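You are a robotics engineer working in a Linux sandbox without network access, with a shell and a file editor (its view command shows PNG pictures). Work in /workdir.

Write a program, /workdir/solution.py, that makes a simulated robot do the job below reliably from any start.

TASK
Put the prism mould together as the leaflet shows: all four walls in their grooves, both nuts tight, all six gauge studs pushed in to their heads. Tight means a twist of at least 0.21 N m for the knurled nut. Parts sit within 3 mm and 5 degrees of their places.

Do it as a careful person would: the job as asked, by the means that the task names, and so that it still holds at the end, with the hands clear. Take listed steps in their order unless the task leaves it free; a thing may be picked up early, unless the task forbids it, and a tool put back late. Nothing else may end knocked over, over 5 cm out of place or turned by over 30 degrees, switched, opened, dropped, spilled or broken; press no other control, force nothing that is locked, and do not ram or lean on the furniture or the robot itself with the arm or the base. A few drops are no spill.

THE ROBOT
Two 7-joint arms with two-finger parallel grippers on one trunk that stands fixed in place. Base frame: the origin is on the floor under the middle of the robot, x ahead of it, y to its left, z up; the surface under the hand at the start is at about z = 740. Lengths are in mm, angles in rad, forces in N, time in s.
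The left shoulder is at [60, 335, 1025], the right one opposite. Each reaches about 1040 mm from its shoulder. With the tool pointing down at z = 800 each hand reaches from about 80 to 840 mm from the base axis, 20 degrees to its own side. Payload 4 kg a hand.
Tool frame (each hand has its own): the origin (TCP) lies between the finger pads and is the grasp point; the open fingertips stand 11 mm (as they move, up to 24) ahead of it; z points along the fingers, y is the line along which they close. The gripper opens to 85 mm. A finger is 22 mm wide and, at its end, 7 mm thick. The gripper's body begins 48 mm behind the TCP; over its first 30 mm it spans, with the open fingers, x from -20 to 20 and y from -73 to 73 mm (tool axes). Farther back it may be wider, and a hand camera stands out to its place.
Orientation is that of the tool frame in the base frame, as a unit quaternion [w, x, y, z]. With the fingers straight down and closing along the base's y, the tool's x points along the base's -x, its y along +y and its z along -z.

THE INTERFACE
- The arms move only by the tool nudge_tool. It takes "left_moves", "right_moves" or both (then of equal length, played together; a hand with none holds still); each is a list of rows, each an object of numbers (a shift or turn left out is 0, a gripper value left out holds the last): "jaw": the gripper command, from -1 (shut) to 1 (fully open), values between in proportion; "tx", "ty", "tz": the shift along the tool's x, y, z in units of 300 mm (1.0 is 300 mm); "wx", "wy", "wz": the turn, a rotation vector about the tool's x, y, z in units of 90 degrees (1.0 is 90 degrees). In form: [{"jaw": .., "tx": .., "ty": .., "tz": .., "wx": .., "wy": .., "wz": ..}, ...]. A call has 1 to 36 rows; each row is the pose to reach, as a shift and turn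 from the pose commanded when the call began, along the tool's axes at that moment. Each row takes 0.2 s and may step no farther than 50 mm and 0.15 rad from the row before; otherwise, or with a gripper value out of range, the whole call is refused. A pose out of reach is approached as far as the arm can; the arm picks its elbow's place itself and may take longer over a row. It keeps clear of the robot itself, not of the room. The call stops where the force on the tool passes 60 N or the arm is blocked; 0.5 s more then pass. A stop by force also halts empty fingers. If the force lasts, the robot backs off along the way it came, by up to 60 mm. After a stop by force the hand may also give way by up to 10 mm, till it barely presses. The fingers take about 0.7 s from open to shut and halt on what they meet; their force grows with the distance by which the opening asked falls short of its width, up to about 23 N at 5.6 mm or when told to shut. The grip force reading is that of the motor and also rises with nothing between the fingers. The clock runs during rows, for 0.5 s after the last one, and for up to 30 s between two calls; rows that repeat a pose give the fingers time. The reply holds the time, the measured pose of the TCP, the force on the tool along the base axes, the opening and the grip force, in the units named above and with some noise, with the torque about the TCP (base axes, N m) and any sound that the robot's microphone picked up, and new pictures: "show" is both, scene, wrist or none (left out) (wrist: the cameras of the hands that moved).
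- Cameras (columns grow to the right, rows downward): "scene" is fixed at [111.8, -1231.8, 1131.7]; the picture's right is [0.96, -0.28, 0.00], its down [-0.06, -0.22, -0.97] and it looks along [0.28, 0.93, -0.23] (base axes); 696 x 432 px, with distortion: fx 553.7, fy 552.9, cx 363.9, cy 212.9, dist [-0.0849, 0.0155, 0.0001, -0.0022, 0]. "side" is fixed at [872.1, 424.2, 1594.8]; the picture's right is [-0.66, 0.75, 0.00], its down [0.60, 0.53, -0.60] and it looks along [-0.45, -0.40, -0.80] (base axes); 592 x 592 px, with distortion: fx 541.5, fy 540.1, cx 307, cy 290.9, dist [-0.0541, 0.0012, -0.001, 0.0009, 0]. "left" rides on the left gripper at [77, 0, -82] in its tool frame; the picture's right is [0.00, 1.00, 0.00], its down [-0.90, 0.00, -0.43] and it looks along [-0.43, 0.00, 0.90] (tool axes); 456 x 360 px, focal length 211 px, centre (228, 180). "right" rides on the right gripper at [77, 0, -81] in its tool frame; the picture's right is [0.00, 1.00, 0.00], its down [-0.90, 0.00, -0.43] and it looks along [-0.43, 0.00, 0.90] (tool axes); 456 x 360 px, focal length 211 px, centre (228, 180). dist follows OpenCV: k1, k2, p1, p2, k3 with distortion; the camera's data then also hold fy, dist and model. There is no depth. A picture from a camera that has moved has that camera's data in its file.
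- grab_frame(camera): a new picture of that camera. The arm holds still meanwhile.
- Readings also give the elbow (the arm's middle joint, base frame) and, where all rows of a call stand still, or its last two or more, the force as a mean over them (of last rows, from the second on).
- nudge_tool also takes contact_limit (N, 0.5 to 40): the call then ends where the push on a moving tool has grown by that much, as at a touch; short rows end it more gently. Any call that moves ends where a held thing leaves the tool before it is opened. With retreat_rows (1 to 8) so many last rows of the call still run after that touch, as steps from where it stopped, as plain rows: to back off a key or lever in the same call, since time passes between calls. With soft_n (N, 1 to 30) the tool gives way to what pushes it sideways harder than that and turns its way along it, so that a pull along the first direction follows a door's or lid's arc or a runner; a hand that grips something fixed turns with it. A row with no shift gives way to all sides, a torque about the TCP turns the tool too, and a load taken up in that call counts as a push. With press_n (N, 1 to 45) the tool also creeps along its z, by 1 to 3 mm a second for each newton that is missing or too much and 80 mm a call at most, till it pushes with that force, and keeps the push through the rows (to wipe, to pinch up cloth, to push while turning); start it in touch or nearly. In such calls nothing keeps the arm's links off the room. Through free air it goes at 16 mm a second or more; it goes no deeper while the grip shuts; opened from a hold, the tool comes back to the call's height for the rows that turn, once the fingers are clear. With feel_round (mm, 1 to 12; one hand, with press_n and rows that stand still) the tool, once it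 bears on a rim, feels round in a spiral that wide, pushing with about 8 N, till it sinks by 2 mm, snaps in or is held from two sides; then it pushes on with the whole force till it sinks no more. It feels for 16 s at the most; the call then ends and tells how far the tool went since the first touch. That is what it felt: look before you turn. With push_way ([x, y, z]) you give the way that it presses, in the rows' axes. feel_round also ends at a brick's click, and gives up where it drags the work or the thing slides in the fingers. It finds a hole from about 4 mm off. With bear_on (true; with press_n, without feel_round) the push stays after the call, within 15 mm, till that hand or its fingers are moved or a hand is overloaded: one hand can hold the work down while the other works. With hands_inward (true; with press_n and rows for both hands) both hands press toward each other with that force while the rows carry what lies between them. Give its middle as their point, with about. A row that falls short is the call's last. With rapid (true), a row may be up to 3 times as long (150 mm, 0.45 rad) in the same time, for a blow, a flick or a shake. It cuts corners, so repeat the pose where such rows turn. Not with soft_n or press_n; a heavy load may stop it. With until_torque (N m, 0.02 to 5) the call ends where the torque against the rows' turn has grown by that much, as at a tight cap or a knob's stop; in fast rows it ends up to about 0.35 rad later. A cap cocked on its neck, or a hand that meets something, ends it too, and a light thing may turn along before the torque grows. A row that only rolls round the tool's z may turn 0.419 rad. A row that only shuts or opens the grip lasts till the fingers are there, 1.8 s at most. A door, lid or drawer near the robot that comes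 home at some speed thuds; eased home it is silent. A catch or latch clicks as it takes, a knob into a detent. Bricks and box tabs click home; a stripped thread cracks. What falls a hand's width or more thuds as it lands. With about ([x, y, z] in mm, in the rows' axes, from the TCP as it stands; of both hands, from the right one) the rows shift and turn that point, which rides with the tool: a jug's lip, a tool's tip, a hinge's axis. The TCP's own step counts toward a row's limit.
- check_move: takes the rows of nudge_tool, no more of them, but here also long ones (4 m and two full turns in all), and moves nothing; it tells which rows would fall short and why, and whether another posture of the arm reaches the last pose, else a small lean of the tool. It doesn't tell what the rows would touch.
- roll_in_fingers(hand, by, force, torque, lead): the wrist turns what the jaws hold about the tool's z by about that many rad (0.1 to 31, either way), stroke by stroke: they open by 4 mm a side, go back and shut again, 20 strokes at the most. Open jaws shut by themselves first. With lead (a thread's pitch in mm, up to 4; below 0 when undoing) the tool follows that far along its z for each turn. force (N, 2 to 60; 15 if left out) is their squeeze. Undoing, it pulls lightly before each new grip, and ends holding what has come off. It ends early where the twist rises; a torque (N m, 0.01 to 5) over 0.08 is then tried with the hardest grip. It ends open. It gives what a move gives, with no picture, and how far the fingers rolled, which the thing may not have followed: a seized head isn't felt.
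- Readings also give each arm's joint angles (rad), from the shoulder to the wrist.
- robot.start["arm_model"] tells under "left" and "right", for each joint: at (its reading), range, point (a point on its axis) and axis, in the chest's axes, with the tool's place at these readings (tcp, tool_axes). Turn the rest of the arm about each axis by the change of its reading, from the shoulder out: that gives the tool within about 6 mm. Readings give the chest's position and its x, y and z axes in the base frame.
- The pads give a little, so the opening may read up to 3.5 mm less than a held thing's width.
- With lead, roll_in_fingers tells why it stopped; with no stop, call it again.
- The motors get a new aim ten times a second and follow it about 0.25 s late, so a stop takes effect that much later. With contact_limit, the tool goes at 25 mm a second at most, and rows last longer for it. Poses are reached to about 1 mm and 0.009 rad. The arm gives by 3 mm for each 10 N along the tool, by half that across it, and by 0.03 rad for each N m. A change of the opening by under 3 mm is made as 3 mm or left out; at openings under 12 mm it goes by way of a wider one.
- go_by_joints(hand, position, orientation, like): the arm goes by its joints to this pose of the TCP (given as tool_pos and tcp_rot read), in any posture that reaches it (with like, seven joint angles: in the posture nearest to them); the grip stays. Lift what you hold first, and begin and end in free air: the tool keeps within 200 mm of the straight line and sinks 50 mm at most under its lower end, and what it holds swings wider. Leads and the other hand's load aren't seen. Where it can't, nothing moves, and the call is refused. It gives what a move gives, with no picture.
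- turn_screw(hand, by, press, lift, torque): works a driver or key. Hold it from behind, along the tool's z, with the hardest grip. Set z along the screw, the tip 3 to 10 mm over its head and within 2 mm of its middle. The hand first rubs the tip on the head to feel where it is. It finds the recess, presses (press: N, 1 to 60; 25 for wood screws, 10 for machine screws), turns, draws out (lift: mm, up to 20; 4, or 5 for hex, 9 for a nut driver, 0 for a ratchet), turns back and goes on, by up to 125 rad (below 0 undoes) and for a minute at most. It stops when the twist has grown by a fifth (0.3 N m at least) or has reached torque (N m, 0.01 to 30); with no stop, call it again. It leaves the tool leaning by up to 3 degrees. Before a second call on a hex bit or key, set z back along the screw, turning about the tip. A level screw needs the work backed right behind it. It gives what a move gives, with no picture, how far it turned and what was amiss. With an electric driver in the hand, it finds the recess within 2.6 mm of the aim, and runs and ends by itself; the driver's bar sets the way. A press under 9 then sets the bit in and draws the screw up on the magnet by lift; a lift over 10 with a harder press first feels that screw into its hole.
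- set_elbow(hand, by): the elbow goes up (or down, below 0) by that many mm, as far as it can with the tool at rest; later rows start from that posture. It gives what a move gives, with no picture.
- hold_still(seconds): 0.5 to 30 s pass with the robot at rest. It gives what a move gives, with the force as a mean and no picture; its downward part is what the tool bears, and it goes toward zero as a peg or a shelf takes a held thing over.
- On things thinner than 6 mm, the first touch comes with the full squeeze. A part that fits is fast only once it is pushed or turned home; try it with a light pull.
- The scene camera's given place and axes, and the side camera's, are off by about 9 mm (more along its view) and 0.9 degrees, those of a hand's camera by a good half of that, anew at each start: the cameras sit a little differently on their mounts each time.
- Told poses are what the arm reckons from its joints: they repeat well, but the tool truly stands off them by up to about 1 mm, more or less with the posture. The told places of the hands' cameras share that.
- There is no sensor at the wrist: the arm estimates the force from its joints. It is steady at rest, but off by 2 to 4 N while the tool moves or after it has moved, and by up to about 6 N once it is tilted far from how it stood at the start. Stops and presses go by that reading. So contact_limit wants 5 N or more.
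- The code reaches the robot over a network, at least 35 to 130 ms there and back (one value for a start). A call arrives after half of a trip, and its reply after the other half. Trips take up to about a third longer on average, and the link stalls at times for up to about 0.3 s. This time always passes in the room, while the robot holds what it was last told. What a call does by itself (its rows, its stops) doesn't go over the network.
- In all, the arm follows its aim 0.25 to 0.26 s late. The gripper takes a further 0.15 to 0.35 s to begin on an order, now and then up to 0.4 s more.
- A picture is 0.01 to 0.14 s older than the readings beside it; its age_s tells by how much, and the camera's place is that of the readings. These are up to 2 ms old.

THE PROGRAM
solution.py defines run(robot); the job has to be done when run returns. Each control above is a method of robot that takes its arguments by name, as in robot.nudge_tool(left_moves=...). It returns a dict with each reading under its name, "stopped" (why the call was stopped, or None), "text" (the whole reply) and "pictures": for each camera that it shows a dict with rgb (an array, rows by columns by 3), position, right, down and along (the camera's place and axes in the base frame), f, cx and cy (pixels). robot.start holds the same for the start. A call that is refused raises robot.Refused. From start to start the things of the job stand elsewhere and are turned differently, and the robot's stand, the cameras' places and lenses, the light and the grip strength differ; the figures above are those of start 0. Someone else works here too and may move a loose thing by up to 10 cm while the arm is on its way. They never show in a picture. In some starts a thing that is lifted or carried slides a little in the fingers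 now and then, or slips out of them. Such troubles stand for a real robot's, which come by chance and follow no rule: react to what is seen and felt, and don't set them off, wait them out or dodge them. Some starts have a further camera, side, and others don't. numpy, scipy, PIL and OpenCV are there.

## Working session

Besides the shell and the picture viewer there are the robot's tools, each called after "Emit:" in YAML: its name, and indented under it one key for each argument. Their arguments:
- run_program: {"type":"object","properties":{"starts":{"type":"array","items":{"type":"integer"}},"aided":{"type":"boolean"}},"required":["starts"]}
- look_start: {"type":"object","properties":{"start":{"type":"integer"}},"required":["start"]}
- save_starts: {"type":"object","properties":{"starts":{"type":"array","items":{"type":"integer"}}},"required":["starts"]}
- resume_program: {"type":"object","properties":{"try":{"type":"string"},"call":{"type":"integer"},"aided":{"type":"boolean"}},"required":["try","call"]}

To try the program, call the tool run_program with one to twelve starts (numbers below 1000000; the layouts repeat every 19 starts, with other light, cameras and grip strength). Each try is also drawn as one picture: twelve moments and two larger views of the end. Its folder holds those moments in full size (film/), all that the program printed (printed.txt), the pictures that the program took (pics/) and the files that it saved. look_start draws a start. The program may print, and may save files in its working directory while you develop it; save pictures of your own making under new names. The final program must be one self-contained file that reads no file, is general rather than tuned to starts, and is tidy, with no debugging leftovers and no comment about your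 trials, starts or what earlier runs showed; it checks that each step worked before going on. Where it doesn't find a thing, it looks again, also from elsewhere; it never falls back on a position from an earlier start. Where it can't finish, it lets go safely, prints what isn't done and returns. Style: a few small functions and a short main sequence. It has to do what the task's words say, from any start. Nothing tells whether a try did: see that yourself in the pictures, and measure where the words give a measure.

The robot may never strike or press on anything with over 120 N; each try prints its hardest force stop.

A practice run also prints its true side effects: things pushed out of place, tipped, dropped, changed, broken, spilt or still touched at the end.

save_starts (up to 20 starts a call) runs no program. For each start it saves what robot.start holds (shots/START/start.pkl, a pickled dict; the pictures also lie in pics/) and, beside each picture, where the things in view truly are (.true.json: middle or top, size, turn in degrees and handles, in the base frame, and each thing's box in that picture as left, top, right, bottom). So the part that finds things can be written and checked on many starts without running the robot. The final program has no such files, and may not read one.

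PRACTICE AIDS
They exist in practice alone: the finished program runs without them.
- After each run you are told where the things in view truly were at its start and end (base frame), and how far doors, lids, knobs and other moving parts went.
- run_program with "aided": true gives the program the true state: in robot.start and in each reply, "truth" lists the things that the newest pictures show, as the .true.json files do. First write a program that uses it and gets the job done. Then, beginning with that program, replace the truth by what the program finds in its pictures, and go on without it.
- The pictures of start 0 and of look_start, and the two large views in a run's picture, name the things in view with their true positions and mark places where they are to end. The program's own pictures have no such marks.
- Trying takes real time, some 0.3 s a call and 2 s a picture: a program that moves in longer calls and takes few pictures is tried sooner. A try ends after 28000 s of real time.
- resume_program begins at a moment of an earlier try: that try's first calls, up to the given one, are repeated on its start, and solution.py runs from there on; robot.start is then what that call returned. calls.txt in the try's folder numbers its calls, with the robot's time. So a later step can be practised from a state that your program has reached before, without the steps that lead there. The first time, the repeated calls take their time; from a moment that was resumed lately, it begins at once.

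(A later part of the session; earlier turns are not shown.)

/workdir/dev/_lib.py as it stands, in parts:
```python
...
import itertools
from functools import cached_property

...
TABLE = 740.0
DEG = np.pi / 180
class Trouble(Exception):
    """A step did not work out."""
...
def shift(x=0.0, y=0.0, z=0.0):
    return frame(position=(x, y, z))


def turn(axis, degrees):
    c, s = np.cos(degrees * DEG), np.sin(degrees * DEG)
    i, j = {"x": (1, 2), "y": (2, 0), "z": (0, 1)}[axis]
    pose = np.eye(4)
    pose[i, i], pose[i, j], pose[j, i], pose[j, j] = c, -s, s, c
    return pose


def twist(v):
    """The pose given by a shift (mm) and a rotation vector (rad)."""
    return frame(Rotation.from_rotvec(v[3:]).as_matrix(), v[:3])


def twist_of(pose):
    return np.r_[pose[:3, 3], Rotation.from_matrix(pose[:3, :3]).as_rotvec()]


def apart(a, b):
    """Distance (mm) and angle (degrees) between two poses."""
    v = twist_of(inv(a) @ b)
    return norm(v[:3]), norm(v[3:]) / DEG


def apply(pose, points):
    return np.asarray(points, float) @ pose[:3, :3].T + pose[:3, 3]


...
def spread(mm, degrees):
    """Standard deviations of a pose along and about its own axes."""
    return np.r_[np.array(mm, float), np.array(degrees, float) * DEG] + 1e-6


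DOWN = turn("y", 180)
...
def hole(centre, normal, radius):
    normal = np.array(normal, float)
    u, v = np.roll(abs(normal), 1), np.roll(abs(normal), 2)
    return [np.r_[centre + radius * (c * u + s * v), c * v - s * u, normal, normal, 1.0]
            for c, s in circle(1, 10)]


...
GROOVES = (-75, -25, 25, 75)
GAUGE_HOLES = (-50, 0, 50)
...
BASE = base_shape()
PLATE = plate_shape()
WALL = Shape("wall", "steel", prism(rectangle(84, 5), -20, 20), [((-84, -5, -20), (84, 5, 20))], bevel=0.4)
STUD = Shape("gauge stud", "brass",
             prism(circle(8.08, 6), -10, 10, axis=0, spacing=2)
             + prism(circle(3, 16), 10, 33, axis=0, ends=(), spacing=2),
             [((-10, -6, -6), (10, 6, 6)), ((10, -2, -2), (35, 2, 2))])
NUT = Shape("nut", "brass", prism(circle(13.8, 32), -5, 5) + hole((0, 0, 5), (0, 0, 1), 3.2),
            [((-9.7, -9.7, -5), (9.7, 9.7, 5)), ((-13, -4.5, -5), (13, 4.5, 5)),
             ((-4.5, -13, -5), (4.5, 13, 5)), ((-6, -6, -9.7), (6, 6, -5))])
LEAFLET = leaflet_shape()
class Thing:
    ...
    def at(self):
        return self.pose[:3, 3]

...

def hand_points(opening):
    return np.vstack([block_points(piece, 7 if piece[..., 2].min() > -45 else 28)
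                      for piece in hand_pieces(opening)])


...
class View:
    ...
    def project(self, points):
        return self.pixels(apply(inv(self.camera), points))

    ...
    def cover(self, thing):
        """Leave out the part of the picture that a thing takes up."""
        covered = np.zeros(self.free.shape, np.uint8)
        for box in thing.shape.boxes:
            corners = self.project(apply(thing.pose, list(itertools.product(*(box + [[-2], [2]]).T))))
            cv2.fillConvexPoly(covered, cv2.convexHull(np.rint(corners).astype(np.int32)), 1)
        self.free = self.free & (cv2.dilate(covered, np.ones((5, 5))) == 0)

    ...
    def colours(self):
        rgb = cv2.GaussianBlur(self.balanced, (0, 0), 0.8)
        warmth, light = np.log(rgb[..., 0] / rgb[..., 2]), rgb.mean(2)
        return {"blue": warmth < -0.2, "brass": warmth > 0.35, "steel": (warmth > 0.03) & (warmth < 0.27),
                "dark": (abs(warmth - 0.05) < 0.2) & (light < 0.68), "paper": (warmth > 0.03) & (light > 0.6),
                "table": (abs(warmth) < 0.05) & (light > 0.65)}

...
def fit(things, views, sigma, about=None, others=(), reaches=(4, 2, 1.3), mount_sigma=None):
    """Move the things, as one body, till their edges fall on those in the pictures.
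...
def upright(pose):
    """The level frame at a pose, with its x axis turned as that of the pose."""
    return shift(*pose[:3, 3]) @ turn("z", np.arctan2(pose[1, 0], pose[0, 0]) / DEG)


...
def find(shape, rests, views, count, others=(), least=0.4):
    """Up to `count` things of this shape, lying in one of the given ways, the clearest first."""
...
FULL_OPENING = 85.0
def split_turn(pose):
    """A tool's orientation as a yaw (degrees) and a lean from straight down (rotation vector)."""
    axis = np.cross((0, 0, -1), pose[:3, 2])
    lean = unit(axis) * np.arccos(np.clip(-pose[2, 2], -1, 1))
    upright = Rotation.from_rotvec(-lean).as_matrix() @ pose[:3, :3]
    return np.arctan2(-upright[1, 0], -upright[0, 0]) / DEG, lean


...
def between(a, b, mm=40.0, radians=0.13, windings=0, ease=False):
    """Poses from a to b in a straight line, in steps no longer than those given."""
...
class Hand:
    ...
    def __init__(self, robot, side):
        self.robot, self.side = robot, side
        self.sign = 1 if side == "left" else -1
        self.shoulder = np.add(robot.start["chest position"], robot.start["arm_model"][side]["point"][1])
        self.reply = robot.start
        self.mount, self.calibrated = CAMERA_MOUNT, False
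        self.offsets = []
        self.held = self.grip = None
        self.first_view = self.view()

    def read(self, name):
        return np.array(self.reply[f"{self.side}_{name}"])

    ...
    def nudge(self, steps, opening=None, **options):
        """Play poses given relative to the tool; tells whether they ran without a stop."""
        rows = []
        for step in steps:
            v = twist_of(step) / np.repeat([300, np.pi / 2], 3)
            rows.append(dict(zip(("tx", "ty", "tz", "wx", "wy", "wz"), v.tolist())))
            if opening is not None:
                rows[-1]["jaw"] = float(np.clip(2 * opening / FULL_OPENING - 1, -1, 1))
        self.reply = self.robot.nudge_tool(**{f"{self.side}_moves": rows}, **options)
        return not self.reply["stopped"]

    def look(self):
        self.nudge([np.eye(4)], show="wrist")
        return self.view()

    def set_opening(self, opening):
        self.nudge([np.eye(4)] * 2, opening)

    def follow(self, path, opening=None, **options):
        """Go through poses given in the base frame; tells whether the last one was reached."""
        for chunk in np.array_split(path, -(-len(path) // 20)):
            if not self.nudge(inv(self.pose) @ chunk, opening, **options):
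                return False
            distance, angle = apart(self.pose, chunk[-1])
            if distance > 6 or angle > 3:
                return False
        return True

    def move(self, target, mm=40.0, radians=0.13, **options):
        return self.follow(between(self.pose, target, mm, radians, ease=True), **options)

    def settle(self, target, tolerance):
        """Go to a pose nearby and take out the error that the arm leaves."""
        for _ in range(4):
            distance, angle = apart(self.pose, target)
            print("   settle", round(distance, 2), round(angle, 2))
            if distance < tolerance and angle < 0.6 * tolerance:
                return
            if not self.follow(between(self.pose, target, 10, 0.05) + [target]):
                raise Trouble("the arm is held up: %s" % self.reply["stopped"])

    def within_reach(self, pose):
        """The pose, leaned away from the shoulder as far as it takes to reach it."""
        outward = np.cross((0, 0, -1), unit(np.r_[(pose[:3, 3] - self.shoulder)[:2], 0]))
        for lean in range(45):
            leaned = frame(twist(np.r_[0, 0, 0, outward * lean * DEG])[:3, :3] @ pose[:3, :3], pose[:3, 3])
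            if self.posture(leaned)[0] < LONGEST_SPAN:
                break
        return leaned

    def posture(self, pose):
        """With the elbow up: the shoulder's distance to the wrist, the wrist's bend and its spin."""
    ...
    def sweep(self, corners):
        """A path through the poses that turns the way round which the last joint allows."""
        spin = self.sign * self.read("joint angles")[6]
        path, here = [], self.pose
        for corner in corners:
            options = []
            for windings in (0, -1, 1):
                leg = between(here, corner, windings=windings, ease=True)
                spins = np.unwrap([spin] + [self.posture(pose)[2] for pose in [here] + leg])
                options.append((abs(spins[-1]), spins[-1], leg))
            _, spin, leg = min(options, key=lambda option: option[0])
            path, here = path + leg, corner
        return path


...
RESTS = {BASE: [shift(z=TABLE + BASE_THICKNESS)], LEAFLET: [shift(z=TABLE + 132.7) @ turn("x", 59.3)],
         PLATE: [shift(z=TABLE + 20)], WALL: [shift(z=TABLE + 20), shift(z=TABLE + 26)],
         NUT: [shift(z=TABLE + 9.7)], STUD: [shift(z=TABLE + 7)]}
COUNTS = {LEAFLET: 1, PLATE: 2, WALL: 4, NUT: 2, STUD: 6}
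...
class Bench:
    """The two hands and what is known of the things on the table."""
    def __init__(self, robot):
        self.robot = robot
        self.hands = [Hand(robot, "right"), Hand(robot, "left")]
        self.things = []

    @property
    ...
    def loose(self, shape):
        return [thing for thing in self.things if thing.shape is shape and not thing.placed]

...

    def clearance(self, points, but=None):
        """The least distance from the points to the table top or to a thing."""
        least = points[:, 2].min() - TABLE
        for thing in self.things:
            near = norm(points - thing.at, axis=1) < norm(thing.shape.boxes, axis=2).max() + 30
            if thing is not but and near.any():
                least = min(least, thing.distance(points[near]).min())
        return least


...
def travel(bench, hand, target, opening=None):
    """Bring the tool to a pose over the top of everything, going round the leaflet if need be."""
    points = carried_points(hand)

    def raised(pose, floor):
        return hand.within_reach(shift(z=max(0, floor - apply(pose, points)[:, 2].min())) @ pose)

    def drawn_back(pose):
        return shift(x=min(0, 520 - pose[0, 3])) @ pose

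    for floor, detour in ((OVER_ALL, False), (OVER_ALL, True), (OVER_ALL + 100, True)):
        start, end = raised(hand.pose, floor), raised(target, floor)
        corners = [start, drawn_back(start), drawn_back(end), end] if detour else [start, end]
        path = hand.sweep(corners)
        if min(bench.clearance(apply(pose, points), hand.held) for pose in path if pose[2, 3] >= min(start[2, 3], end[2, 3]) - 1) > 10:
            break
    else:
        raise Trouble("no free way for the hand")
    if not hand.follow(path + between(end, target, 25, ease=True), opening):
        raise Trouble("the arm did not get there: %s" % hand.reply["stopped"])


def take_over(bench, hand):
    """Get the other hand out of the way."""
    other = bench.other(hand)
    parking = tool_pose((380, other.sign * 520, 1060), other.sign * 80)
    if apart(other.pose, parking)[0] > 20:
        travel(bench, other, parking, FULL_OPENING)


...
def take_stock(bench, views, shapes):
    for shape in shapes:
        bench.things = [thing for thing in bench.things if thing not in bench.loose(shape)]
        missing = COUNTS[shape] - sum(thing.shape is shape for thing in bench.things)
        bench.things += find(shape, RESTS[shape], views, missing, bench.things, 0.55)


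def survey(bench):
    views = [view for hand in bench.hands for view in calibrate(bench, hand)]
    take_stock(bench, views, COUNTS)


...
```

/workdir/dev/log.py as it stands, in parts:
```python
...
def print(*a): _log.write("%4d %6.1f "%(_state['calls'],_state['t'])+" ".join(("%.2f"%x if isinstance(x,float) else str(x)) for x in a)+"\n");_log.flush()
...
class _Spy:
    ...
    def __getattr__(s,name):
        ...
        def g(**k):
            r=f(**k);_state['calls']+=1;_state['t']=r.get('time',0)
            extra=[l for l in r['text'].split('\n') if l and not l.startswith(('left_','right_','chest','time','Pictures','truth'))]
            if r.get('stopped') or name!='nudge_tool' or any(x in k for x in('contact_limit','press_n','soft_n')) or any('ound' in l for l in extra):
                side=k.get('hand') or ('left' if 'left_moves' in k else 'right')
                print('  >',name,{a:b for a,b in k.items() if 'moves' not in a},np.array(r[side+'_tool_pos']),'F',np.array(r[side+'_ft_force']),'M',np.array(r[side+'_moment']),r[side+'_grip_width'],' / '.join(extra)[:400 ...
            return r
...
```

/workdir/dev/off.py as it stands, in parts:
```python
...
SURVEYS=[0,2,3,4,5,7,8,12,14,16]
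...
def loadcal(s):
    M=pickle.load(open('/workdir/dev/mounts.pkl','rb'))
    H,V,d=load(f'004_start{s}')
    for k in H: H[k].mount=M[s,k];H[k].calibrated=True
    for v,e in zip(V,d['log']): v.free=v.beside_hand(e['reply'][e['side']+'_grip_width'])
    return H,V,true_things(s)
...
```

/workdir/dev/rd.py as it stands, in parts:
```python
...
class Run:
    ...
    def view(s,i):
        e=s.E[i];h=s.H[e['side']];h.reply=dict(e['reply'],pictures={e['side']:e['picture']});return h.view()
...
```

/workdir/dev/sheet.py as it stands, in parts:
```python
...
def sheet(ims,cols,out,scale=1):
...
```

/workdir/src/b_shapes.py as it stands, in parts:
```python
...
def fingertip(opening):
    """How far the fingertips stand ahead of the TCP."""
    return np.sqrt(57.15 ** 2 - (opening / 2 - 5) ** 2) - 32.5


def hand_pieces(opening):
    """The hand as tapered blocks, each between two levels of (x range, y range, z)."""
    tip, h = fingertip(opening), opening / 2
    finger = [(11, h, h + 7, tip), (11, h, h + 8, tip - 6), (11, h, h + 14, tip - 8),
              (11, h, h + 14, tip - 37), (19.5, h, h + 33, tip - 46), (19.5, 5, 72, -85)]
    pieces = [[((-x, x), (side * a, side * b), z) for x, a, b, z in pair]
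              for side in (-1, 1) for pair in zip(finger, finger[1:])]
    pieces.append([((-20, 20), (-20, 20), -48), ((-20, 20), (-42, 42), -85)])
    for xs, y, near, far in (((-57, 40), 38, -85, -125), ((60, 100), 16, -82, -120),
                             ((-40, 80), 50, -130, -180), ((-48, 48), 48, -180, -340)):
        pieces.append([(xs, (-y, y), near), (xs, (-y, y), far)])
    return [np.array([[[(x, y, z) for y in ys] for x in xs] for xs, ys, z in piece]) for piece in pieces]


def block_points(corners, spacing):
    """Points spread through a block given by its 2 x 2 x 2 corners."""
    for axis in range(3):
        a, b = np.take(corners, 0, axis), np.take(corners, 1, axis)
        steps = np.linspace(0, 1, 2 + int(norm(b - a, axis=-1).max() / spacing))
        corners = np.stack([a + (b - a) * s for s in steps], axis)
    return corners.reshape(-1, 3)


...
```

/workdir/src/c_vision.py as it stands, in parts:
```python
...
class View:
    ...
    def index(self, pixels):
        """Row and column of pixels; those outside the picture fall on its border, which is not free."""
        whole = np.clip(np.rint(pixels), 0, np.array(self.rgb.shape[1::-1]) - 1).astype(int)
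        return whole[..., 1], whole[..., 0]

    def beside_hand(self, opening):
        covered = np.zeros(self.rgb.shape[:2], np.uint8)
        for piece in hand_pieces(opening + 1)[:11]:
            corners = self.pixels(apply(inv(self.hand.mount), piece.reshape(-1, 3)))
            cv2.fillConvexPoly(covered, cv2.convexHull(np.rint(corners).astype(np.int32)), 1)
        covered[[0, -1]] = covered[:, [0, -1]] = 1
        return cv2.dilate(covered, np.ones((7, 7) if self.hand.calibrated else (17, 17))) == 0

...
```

View /workdir/view/a.png

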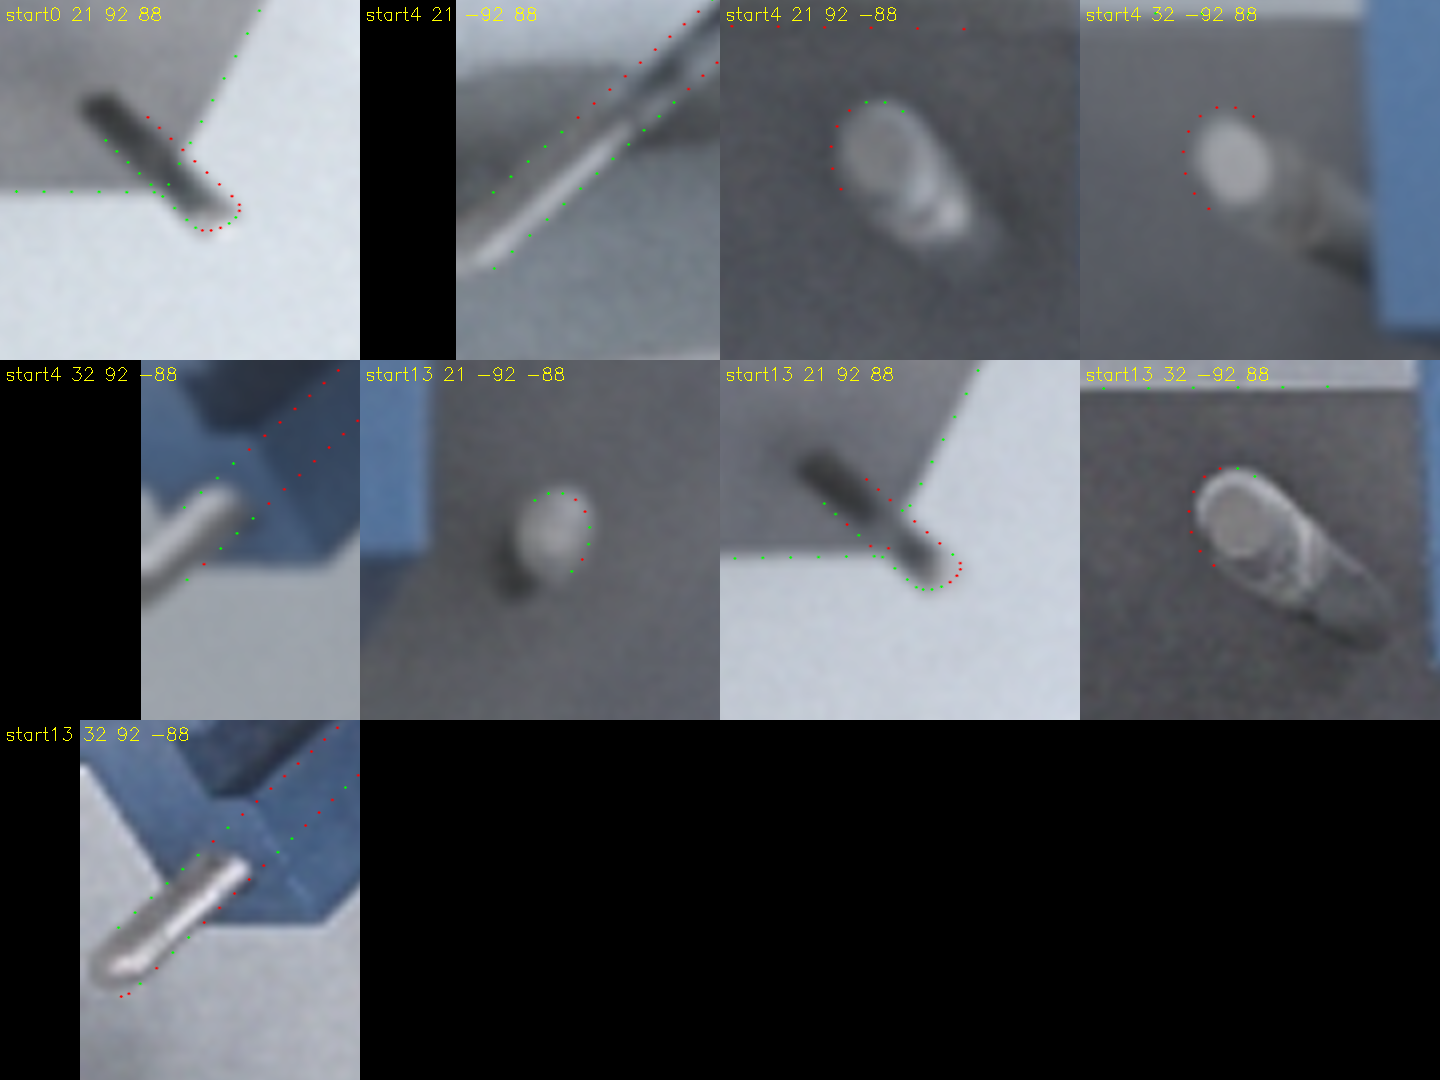

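```bash
cd /workdir && python3 - <<'EOF'
p='src/b_shapes.py';s=open(p).read()
old=s[s.index('def hand_pieces'):s.index('def block_points')]
new='''def hand_pieces(opening):
    """The hand as tapered blocks, each between two levels of (x range, y range, z); fingers first."""
    tip, h = fingertip(opening), opening / 2
    finger = [(11, h, h + 7, tip), (11, h, h + 8, tip - 6), (11, h, h + 14, tip - 8), (11, h, h + 14, tip - 37)]
    inner_link = [(19.5, h, h + 12, tip - 40), (19.5, 5, 22, -70)]
    outer_link = [(9, h, h + 14, tip - 35), (9, h + 5, h + 33, tip - 54), (9, 15, 73, -62), (9, 15, 68, -90)]
    pieces = [[((-x, x), (side * a, side * b), z) for x, a, b, z in pair]
              for side in (-1, 1) for link in (finger, inner_link, outer_link) for pair in zip(link, link[1:])]
    pieces.append([((-20, 20), (-20, 20), -48), ((-20, 20), (-42, 42), -85)])
    for xs, y, near, far in (((-57, 40), 38, -85, -125), ((60, 100), 16, -82, -120),
                             ((-40, 80), 50, -130, -180), ((-48, 48), 48, -180, -340)):
        pieces.append([(xs, (-y, y), near), (xs, (-y, y), far)])
    return [np.array([[[(x, y, z) for y in ys] for x in xs] for xs, ys, z in piece]) for piece in pieces]


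'''
s=s.replace(old,new);open(p,'w').write(s)
p='src/c_vision.py';s=open(p).read()
s=s.replace("hand_pieces(opening + 1)[:11]","hand_pieces(opening + 1)[:-4]");open(p,'w').write(s)
EOF
cd dev; python3 - <<'EOF'
from rd import *
ims=[]
for run,idx in(('005_start4',[18,21,33,41,46]),('005_start13',[32])):
    R=Run(run)
    for i in idx:
        v=R.view(i);im=(v.rgb[...,::-1]**.7*5.2).clip(0,255).astype(np.uint8).copy()
        c,_=cv2.findContours(np.uint8(v.free),cv2.RETR_LIST,cv2.CHAIN_APPROX_NONE);cv2.drawContours(im,c,-1,(0,200,0),1);ims.append(im[170:])
sheet(ims,2,'/workdir/view/a.png',1.6)
EOF
```

```text
(no output)
```

View /workdir/view/a.png

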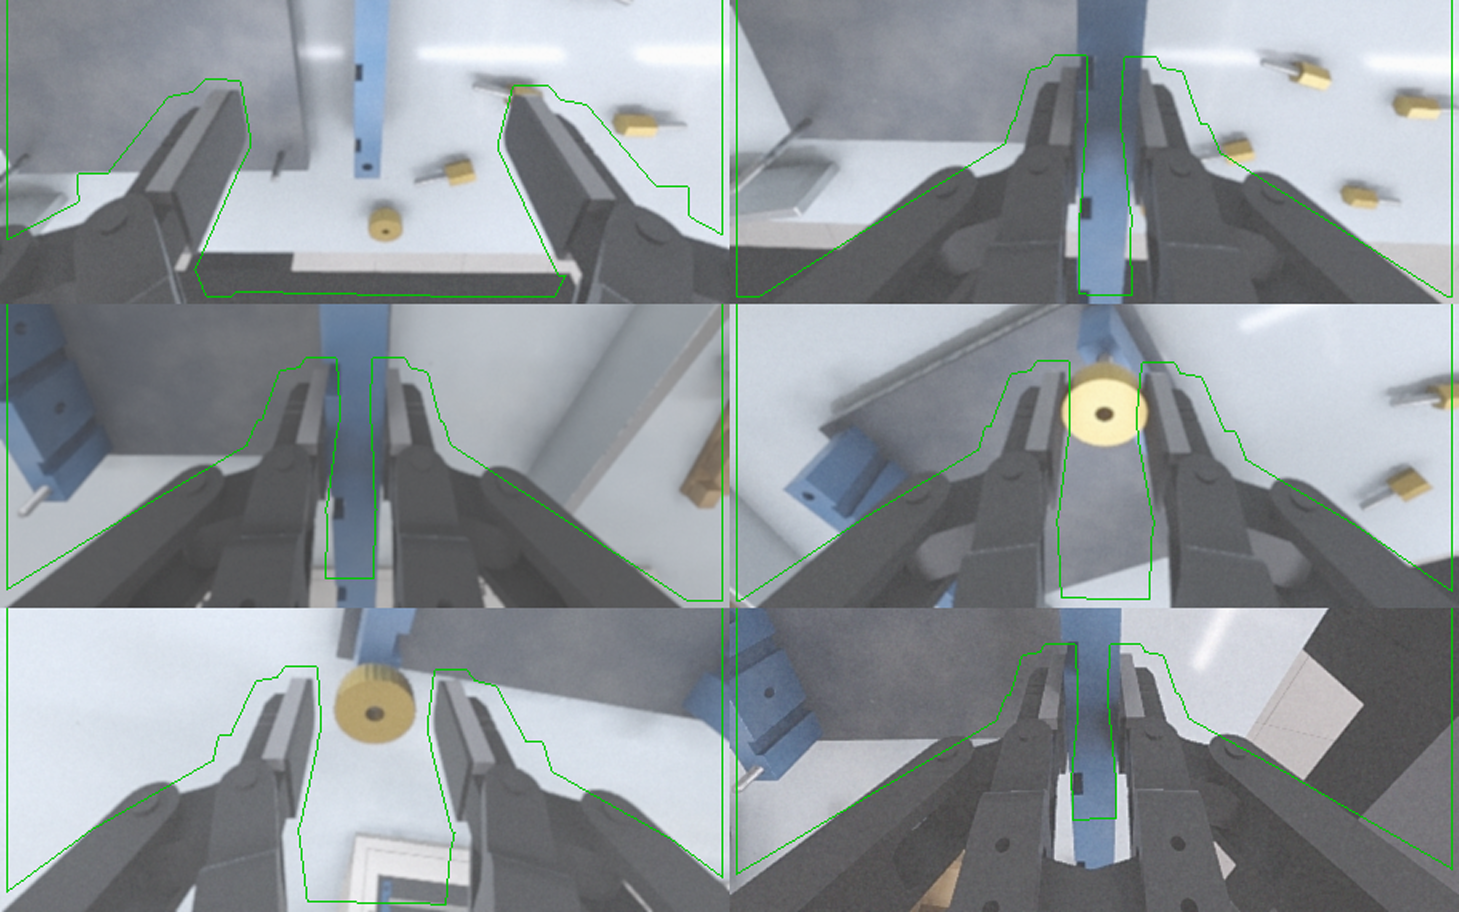

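```bash
cd /workdir
python3 - <<'EOF'
p='src/b_shapes.py';s=open(p).read()
s=s.replace("(9, h + 5, h + 33, tip - 54)","(10, h + 5, h + 33, tip - 50)");open(p,'w').write(s)
p='src/d_hand.py';s=open(p).read()
old=s[s.index('    def settle'):s.index('    def within_reach')];s=s.replace(old,'')
s=s.replace('''        self.first_view = self.view()
''','''        self.first_view = self.view()
        self.aim = self.pose
''')
s=s.replace('''        self.reply = self.robot.nudge_tool(**{f"{self.side}_moves": rows}, **options)
        return not self.reply["stopped"]
''','''        self.reply = self.robot.nudge_tool(**{f"{self.side}_moves": rows}, **options)
        self.track(self.aim @ steps[-1])
        return not self.reply["stopped"]

    def track(self, aim):
        """Keep a smoothed estimate of the commanded pose, which the arm follows in coarse steps."""
        distance, angle = apart(aim, self.pose)
        if distance > 3 or angle > 1.2 or self.reply["stopped"]:
            self.aim = self.pose
        else:
            self.aim = aim @ twist(twist_of(inv(aim) @ self.pose) * np.repeat([0.4, 0.2], 3))
''')
s=s.replace('''        self.nudge([np.eye(4)], show="wrist")
''','''        self.reply = self.robot.nudge_tool(**{f"{self.side}_moves": [{"tx": 0.0}]}, show="wrist")
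''')
s=s.replace("np.array_split(path, -(-len(path) // 20))","np.array_split(path, -(-len(path) // 36))")
s=s.replace("self.nudge(inv(self.pose) @ chunk,","self.nudge(inv(self.aim) @ chunk,")
s=s.replace("between(self.pose, target, mm, radians, ease=True)","between(self.aim, target, mm, radians, ease=True)")
s=s.replace("path, here = [], self.pose","path, here = [], self.aim")
open(p,'w').write(s)
EOF
cat > src/f_handle.py <<'EOF'
# ---------------------------------------------------------------- choosing grips

WIDTHS = {PLATE: 16, WALL: 10, NUT: 27.6, STUD: 15}
GAP = 14


def grips(shape):
    """Ways to hold a part, as (cost, the tool's pose in the part's frame)."""
    reach = shift(z=-fingertip(WIDTHS[shape]))
    if shape is NUT:
        return [(0, shift(z=-6) @ turn("z", yaw) @ DOWN @ reach) for yaw in range(0, 360, 20)]
    ways = []
    for yaw, pitch in itertools.product((0, 180), (0, 8, -8, 16, -16, 24, -24)):
        lean = turn("y", pitch) @ turn("z", yaw) @ DOWN
        if shape is STUD:
            tip = shift(-4, 0, -4.7 + 11 * np.sin(abs(pitch) * DEG))
            ways.append((abs(pitch) / 8 + (yaw == 0) * STUD_SIDE, tip @ lean @ reach))
        else:
            ways += [(abs(pitch) / 8 + abs(slide) / 4, shift(slide, 0, 6) @ lean @ shift(z=14) @ reach)
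                     for slide in (0, 12, -12)]
    return ways


STUD_SIDE = 1


def twins(shape, pose):
    """The poses that are as good as this one, each with a cost."""
    if shape is STUD:
        return [(abs(roll) / 15, pose @ turn("x", roll)) for roll in range(-40, 41, 10)]
    yaws = {PLATE: (0,), WALL: (0, 180), NUT: range(0, 360, 60)}[shape]
    return [(0, pose @ turn("z", yaw)) for yaw in yaws]


def effort(bench, hand, part, tool, rise):
    """What it costs to have the opened hand at a part; infinite if it cannot be there."""
    strain = max(hand.strain(tool), hand.strain(shift(z=rise) @ tool))
    if strain == np.inf:
        return strain
    points = apply(tool, hand_points(WIDTHS[part.shape] + GAP))
    room = bench.clearance(points[points[:, 2] > TABLE + 8], part)
    return strain + max(0, 6 - room) if room > 1 else np.inf


def cheapest(options):
    return min(options, key=lambda option: option[0], default=(np.inf,))


def deliveries(bench, part, pose, rise):
    """The ways to leave a part at a pose, as (cost, hand, grip, goal)."""
    options = []
    for hand, (cost, grip) in itertools.product(bench.hands, grips(part.shape)):
        price, goal = cheapest((price + effort(bench, hand, part, goal @ grip, rise), goal)
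                               for price, goal in twins(part.shape, pose))
        if price < np.inf:
            options.append((cost + price, hand, grip, goal))
    return options


def best_move(bench, part, start, ways):
    """The cheapest of these deliveries for a part that lies at the given pose."""
    return cheapest((cost + effort(bench, hand, part, start @ grip, 20), part, hand, grip, goal)
                    for cost, hand, grip, goal in ways)


def free_spots(bench, part):
    """Poses in which the part could lie on bare table, the handiest first."""
    half = part.shape.boxes[0, 1, :2] + (20, 35)
    patch = np.array([(x, y, 0) for x in np.linspace(-half[0], half[0], 9) for y in np.linspace(-half[1], half[1], 5)])
    spots = itertools.product(range(380, 660, 35), range(-280, 300, 35))
    for x, y in sorted(spots, key=lambda spot: np.hypot(spot[0] - 430, spot[1])):
        for yaw in (0, 90, 180, 270):
            pose = shift(x, y) @ turn("z", yaw)
            points = apply(shift(z=TABLE) @ pose, patch)
            if bench.clearance(points + (0, 0, 12), part) > 11 and bench.bare(points):
                yield pose @ RESTS[part.shape][0]


def plan(bench, place):
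    """The next move toward filling a place: straight there, or to a spot where the other hand takes over."""
    parts = bench.loose(place.shape)
    if not parts:
        raise Trouble(f"no loose {place.shape.name} is in sight")
    ways = deliveries(bench, parts[0], place.pose, place.mouths[0] + 3 if place.shape is not STUD else 0)
    direct = cheapest(best_move(bench, part, part.pose, ways) for part in parts)
    relays = []
    if direct[0] > 4:
        for part in parts[:2]:
            for spot in itertools.islice(free_spots(bench, part), 24):
                onward = best_move(bench, part, spot, ways)[0]
                if onward + 3 < min(direct[0], cheapest(relays)[0]):
                    cost, *move = best_move(bench, part, part.pose, deliveries(bench, part, spot, 20))
                    relays.append((cost + onward + 3, *move))
    best = cheapest([direct, *relays])
    print("plan", place.shape.name, direct[0], cheapest(relays)[0])
    if best[0] == np.inf:
        raise Trouble(f"no hand can take the {place.shape.name} to its place")
    return best is direct, best[1:]


# ---------------------------------------------------------------- holding

def pick(bench, hand, part, grip):
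    take_over(bench, hand)
    travel(bench, hand, hand.within_reach(shift(z=70) @ part.pose @ grip), FULL_OPENING)
    before, view = part.pose, hand.look()
    share = fit([part], [view], spread((4, 4, 4 if part.shape is WALL else 0.2), (0, 0, 6)), others=bench.things,
                reaches=(7, 4, 2, 1.3))
    print("close look", share, fmt(inv(before) @ part.pose))
    if share < 0.4:
        raise Trouble(f"the {part.shape.name} is no longer where it was")
    width, target = WIDTHS[part.shape], part.pose @ grip
    hand.move(hand.within_reach(shift(z=38) @ target), 15, opening=width + GAP)
    hand.set_opening(width + GAP)
    if not hand.move(target, 5, contact_limit=10):
        raise Trouble("the fingers met something")
    hand.set_opening(0)
    print("gripped", hand.opening, hand.read("gripper_force"), fmt(inv(target) @ hand.pose))
    if not width - 5 < hand.opening < width + 3:
        raise Trouble(f"the fingers missed the {part.shape.name}")
    hand.held, hand.grip = part, inv(part.pose) @ hand.pose
    hand.move(hand.within_reach(shift(z=30) @ hand.pose), 6)
    see_held(hand, hand.look())


def see_held(hand, view):
    """Measure how the part sits in the fingers."""
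    part = hand.held
    if hand.opening < WIDTHS[part.shape] - 5:
        hand.held = None
        raise Trouble(f"the {part.shape.name} slipped out")
    part.pose = view.tool @ inv(hand.grip)
    sigma = spread((2, 1, 2), (0.1, 2, 1)) if part.shape in (PLATE, WALL) else spread((1, 1, 0.4), (0.1, 0.4, 5))
    share = fit([part], [view], sigma, about=view.tool @ shift(z=12), reaches=(6, 3, 2, 1.3))
    grip = inv(part.pose) @ view.tool
    print("held", share, fmt(inv(grip) @ hand.grip), hand.opening, hand.force)
    hand.grip = grip
    view.cover(part)


def let_go(hand):
    part, hand.held = hand.held, None
    part.pose = hand.pose @ inv(hand.grip)
    hand.set_opening(WIDTHS[part.shape] + GAP)


def rise(hand, height=45):
    hand.move(hand.within_reach(shift(z=height) @ hand.aim), 15)


def set_down(bench, hand, spot):
    part = hand.held
    travel(bench, hand, hand.within_reach(shift(z=20) @ spot @ hand.grip))
    see_held(hand, hand.look())
    hand.move(shift(z=5) @ spot @ hand.grip, 5, contact_limit=8)
    hand.move(shift(z=-0.5) @ spot @ hand.grip, 1.5, contact_limit=6)
    let_go(hand)
    part.pose = spot
    rise(hand)


EOF
cat > src/g_assemble.py <<'EOF'
# ---------------------------------------------------------------- assembling

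class Place:
    """Where a part belongs on the base, the way out of there, and how far out it meets each hole."""

    def __init__(self, bench, shape, local, out, mouths):
        self.bench, self.shape, self.local, self.mouths = bench, shape, local, mouths
        self.out = np.array(out, float)
        self.part = None

    @property
    def pose(self):
        return self.bench.base.pose @ self.local

    def short_by(self, distance):
        return self.bench.base.pose @ shift(*self.out * distance) @ self.local

    def gap(self, part):
        """How far the part's farther end still stands out."""
        ends = [(x, 0, 0) for x in part.shape.boxes[0, :, 0] * (0.9 if part.shape in (PLATE, WALL) else 0)]
        return ((apply(inv(self.bench.base.pose) @ part.pose, ends) - apply(self.local, ends)) @ self.out).max()


def leaflet_places(bench):
    sides, up = (np.eye(4), turn("z", 180)), (0, 0, 1)
    return ([Place(bench, PLATE, side @ shift(0, -88, 20), up, (55, 20)) for side in sides]
            + [Place(bench, NUT, side @ shift(92, -88, 49.7), up, (15,)) for side in sides]
            + [Place(bench, WALL, shift(x, 0, 20) @ turn("z", 90), up, (40,)) for x in GROOVES]
            + [Place(bench, STUD, side @ shift(x, -106, 20) @ turn("z", 90), -side[:3, 1], (25,))
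               for side in sides for x in GAUGE_HOLES])


def see_mould(bench, views):
    """Measure where the mould stands."""
    base, parts = bench.base, bench.mould
    before, local = base.pose, [inv(base.pose) @ part.pose for part in parts]
    level = shift(z=RESTS[BASE][0][2, 3] - base.at[2]) @ upright(base.pose)
    group = [Thing(part.shape, level @ pose) for part, pose in zip(parts, local) if part.shape in (BASE, PLATE)]
    others = [thing for thing in bench.things if not thing.placed or thing.shape not in (BASE, PLATE)]
    share = fit(group, views, spread((3, 3, 0.6), (0.1, 0.1, 1)), others=others, reaches=(6, 3, 2, 1.3))
    for part, pose in zip(parts, local):
        part.pose = group[0].pose @ pose
    print("mould", share, fmt(inv(before) @ base.pose), base.at)
    return share


def observe(hand, place, views):
    """Look at the held part and the mould together; tells how far the part still has to go."""
    view = hand.look()
    see_held(hand, view)
    views.append(view)
    see_mould(place.bench, views[-3:])
    print("   off", fmt(inv(place.pose) @ hand.held.pose), "gap", place.gap(hand.held))
    return place.gap(hand.held)


def feed(hand, place, start, end, sway, limit):
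    """Bring the part in along its way, circling a little so that it finds its hole."""
    across = np.array([1.0, 0, 0])
    path = []
    for k, distance in enumerate(np.linspace(start, end, 30)):
        radius = sway * (0.35 + 0.65 * abs(np.sin(0.37 * k))) * (2 < k < 29)
        aside = radius * (np.cos(k) * across + np.sin(k) * np.cross(place.out, across))
        wag = turn("z", 0.3 * radius * np.sin(0.6 * k) * (place.shape is WALL))
        path.append(place.bench.base.pose @ shift(*place.out * distance + aside) @ place.local @ wag @ hand.grip)
    return hand.follow(path, contact_limit=limit)


def insert(bench, hand, place):
    """Take the held part into its place as far as it slides."""
    shape, views = place.shape, []
    first = place.mouths[0]
    travel(bench, hand, hand.within_reach(place.short_by(first + 12) @ hand.grip))
    observe(hand, place, views)
    hand.move(place.short_by(first + 5) @ hand.grip, 4)
    gap = observe(hand, place, views)
    for attempt in range(8):
        mouth = max((m for m in place.mouths if gap > m - 2.5), default=None)
        print("attempt", attempt, mouth)
        if mouth:
            hand.move(place.short_by(mouth + 2.5) @ hand.grip, 2.5, contact_limit=10)
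            print("   at mouth", fmt(inv(place.short_by(mouth + 2.5)) @ hand.pose @ inv(hand.grip)))
            feed(hand, place, mouth + 2.5, mouth - 5, {STUD: 0.0}.get(shape, 1.2 if mouth == first else 0.8), 15)
        else:
            hand.move(place.short_by(-2) @ hand.grip, 1.5, contact_limit={STUD: 30}.get(shape, 7))
        gap = observe(hand, place, views)
        if not mouth and (gap < 1.5 or shape in (NUT, STUD)):
            return
    raise Trouble(f"the {shape.name} does not go in")


def tighten(hand):
    for _ in range(8):
        hand.reply = hand.robot.roll_in_fingers(hand=hand.side, by=31.0, force=15, torque=0.23, lead=1.0)
        hand.aim = hand.pose
        if hand.reply["stopped"]:
            break
    hand.reply = hand.robot.roll_in_fingers(hand=hand.side, by=2.0, force=30, torque=0.3, lead=1.0)
    hand.aim = hand.pose


def fill(bench, place):
    while True:
        direct, (part, hand, grip, goal) = plan(bench, place)
        print("==", part.shape.name, hand.side, direct, part.at, split_turn(goal @ grip)[0], split_turn(goal @ grip)[1] / DEG, hand.posture(goal @ grip))
        if direct:
            place.local = inv(bench.base.pose) @ goal
        pick(bench, hand, part, grip)
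        if direct:
            break
        set_down(bench, hand, goal)
    insert(bench, hand, place)
    if place.shape is NUT:
        tighten(hand)
    let_go(hand)
    hand.look()
    rise(hand)
    hand.look()
    part.pose, part.placed, place.part = place.pose, True, part


EOF
python3 - <<'EOF'
p='/workdir/src/e_bench.py';s=open(p).read()
s=s.replace("        self.things = []\n","        self.things, self.overviews = [], []\n")
s=s.replace('''    def clearance(self''','''    def bare(self, points):
        """Whether the pictures show empty table at all of these points."""
        votes = np.zeros(len(points))
        for view in self.overviews:
            where = view.index(view.project(points))
            votes += view.free[where] * np.where(view.colours["table"][where], 1, -0.5)
        return (votes > 0).all()

    def clearance(self''')
s=s.replace('''    take_stock(bench, views, COUNTS)
''','''    bench.overviews = views
    take_stock(bench, views, COUNTS)
''')
s=s.replace("def raised(pose, floor):\n        return hand.within_reach(shift(z=max(0, floor - apply(pose, points)[:, 2].min())) @ pose)","def raised(pose, floor):\n        return hand.within_reach(shift(z=max(0, floor - apply(pose, points)[:, 2].min())) @ pose)")
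s=s.replace("raised(hand.pose, floor)","raised(hand.aim, floor)")
open(p,'w').write(s)
p='/workdir/src/b_shapes.py';s=open(p).read()
s=s.replace("def hand_points(opening):","@lru_cache\ndef hand_points(opening):");open(p,'w').write(s)
p='/workdir/src/a_frames.py';s=open(p).read()
s=s.replace("import cached_property","import cached_property, lru_cache");open(p,'w').write(s)
p='/workdir/dev/log.py';s=open(p).read()
s+='''def fmt(P):
    v=twist_of(P);return '['+' '.join('%.2f'%a for a in v[:3])+' | '+' '.join('%.2f'%a for a in v[3:]/DEG)+']'
'''
s=s.replace("'chest','time','Pictures','truth'","'chest','time','Pictures','truth','left joints','right joints'").replace("' / '.join(extra)[:400]","' / '.join(extra)[:110]")
open(p,'w').write(s)
EOF
cat > dev/t_all.py <<'EOF'
def run(robot):
    bench=Bench(robot)
    try:
        survey(bench)
        for place in leaflet_places(bench):
            fill(bench,place)
        for hand in bench.hands: take_over(bench,hand)
        print('ALL DONE')
    except Exception: print(traceback.format_exc())
EOF
./build.sh log t_all; cat > dev/pl.py <<'EOF'
from off import *
import _lib
_lib.print=lambda *a:None
for s in [int(a) for a in sys.argv[1:]] or SURVEYS:
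    H,V,T=loadcal(s);b=Bench.__new__(Bench);b.hands=[H['right'],H['left']];b.overviews=V
    b.things=sorted(T,key=lambda t:t.shape is not BASE);b.base.placed=True
    b.things+=find(LEAFLET,RESTS[LEAFLET],V,1);line=''
    t0=time.time()
    for pl in leaflet_places(b):
        line+=' '+pl.shape.name[-4]+':'
        try:
            for k in range(3):
                direct,(part,hand,grip,goal)=plan(b,pl);part.pose=goal
                line+=hand.side[0]+('%d'%round(norm(split_turn(goal@grip)[1])/DEG)+'/%d'%hand.posture(goal@grip)[0] if direct else '>')
                if direct: part.placed=True;break
        except Trouble as e: line+='FAIL'
    print(s,'%.0fs'%(time.time()-t0),line,flush=True)
EOF
cd dev;  (python3 pl.py 0 2 3 4 5 > o1.txt 2>&1 & sleep 2; python3 pl.py 7 8 12 14 16 > o2.txt; wait; cat o1.txt o2.txt)
```

```text
Traceback (most recent call last):
  File "/workdir/dev/pl.py", line 10, in <module>
    line+=' '+pl.shape.name[-4]+':'
              ~~~~~~~~~~~~~^^^^
IndexError: string index out of rangeTraceback (most recent call last):
  File "/workdir/dev/pl.py", line 10, in <module>
    line+=' '+pl.shape.name[-4]+':'
              ~~~~~~~~~~~~~^^^^
IndexError: string index out of range
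```

```bash
cd /workdir/dev; sed -i "s/pl.shape.name\[-4\]/pl.shape.name.split()[-1][0].upper()/" pl.py;  (python3 pl.py 0 2 3 4 5 > o1.txt 2>&1 & sleep 2; python3 pl.py 7 8 12 14 16 > o2.txt; wait; cat o1.txt o2.txt)
```

```text
0 19s  P:r0/500 P:r0/597 N:r0/588 N:r0/537 W:l0/509 W:l0/544 W:l0/581 W:r0/606 S:r0/446 S:r0/491 S:r0/537 S:r0/649 S:r0/612 S:r0/576
2 11s  P:l0/601 P:l24/714 N:r0/675 N:FAIL W:l0/649 W:l0/668 W:l0/689 W:l24/605 S:l0/559 S:r0/695 S:r0/670 S:FAIL S:FAIL S:FAIL
3 16s  P:l0/512 P:r0/600 N:r0/685 N:r0/673 W:l0/604 W:l0/557 W:l0/510 W:l0/464 S:l0/559 S:l0/510 S:l0/461 S:r0/549 S:r0/585 S:r0/623
4 16s  P:r0/603 P:l0/681 N:r0/537 N:r0/610 W:r0/622 W:l0/639 W:l0/602 W:l0/566 S:r0/656 S:r0/616 S:r0/578 S:r0/466 S:r0/512 S:r0/560
5 18s  P:l0/581 P:r0/618 N:r0/669 N:r0/700 W:l0/680 W:l0/634 W:l0/589 W:FAIL S:l0/624 S:l0/576 S:l16/510 S:r0/565 S:r0/607 S:r0/650
7 16s  P:l24/687 P:l0/618 N:l0/711 N:r0/575 W:r8/616 W:l8/666 W:l0/669 W:l0/640 S:FAIL S:l20/715 S:FAIL S:r0/603 S:r0/581 S:r0/562
8 19s  P:r0/622 P:l0/651 N:r0/713 N:FAIL W:l0/633 W:r0/634 W:l8/693 W:FAIL S:r0/568 S:r0/615 S:r0/663 S:r20/661 S:r10/667 S:r0/673
12 17s  P:r0/678 P:r>l16/474 N:l0/702 N:l0/478 W:l0/512 W:l0/559 W:l0/606 W:l0/654 S:l0/581 S:r0/665 S:l0/669 S:l0/609 S:l8/556 S:r>l0/510
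14 17s  P:l0/611 P:r24/570 N:r0/634 N:r0/601 W:l0/498 W:l0/538 W:l0/580 W:l0/623 S:l0/589 S:r0/539 S:r0/582 S:r10/668 S:r0/673 S:r0/640
16 14s  P:l0/593 P:r0/625 N:r0/638 N:r0/715 W:l8/678 W:l0/658 W:l0/617 W:l0/578 S:l0/628 S:l0/583 S:r0/680 S:r0/571 S:r0/618 S:r0/665
```

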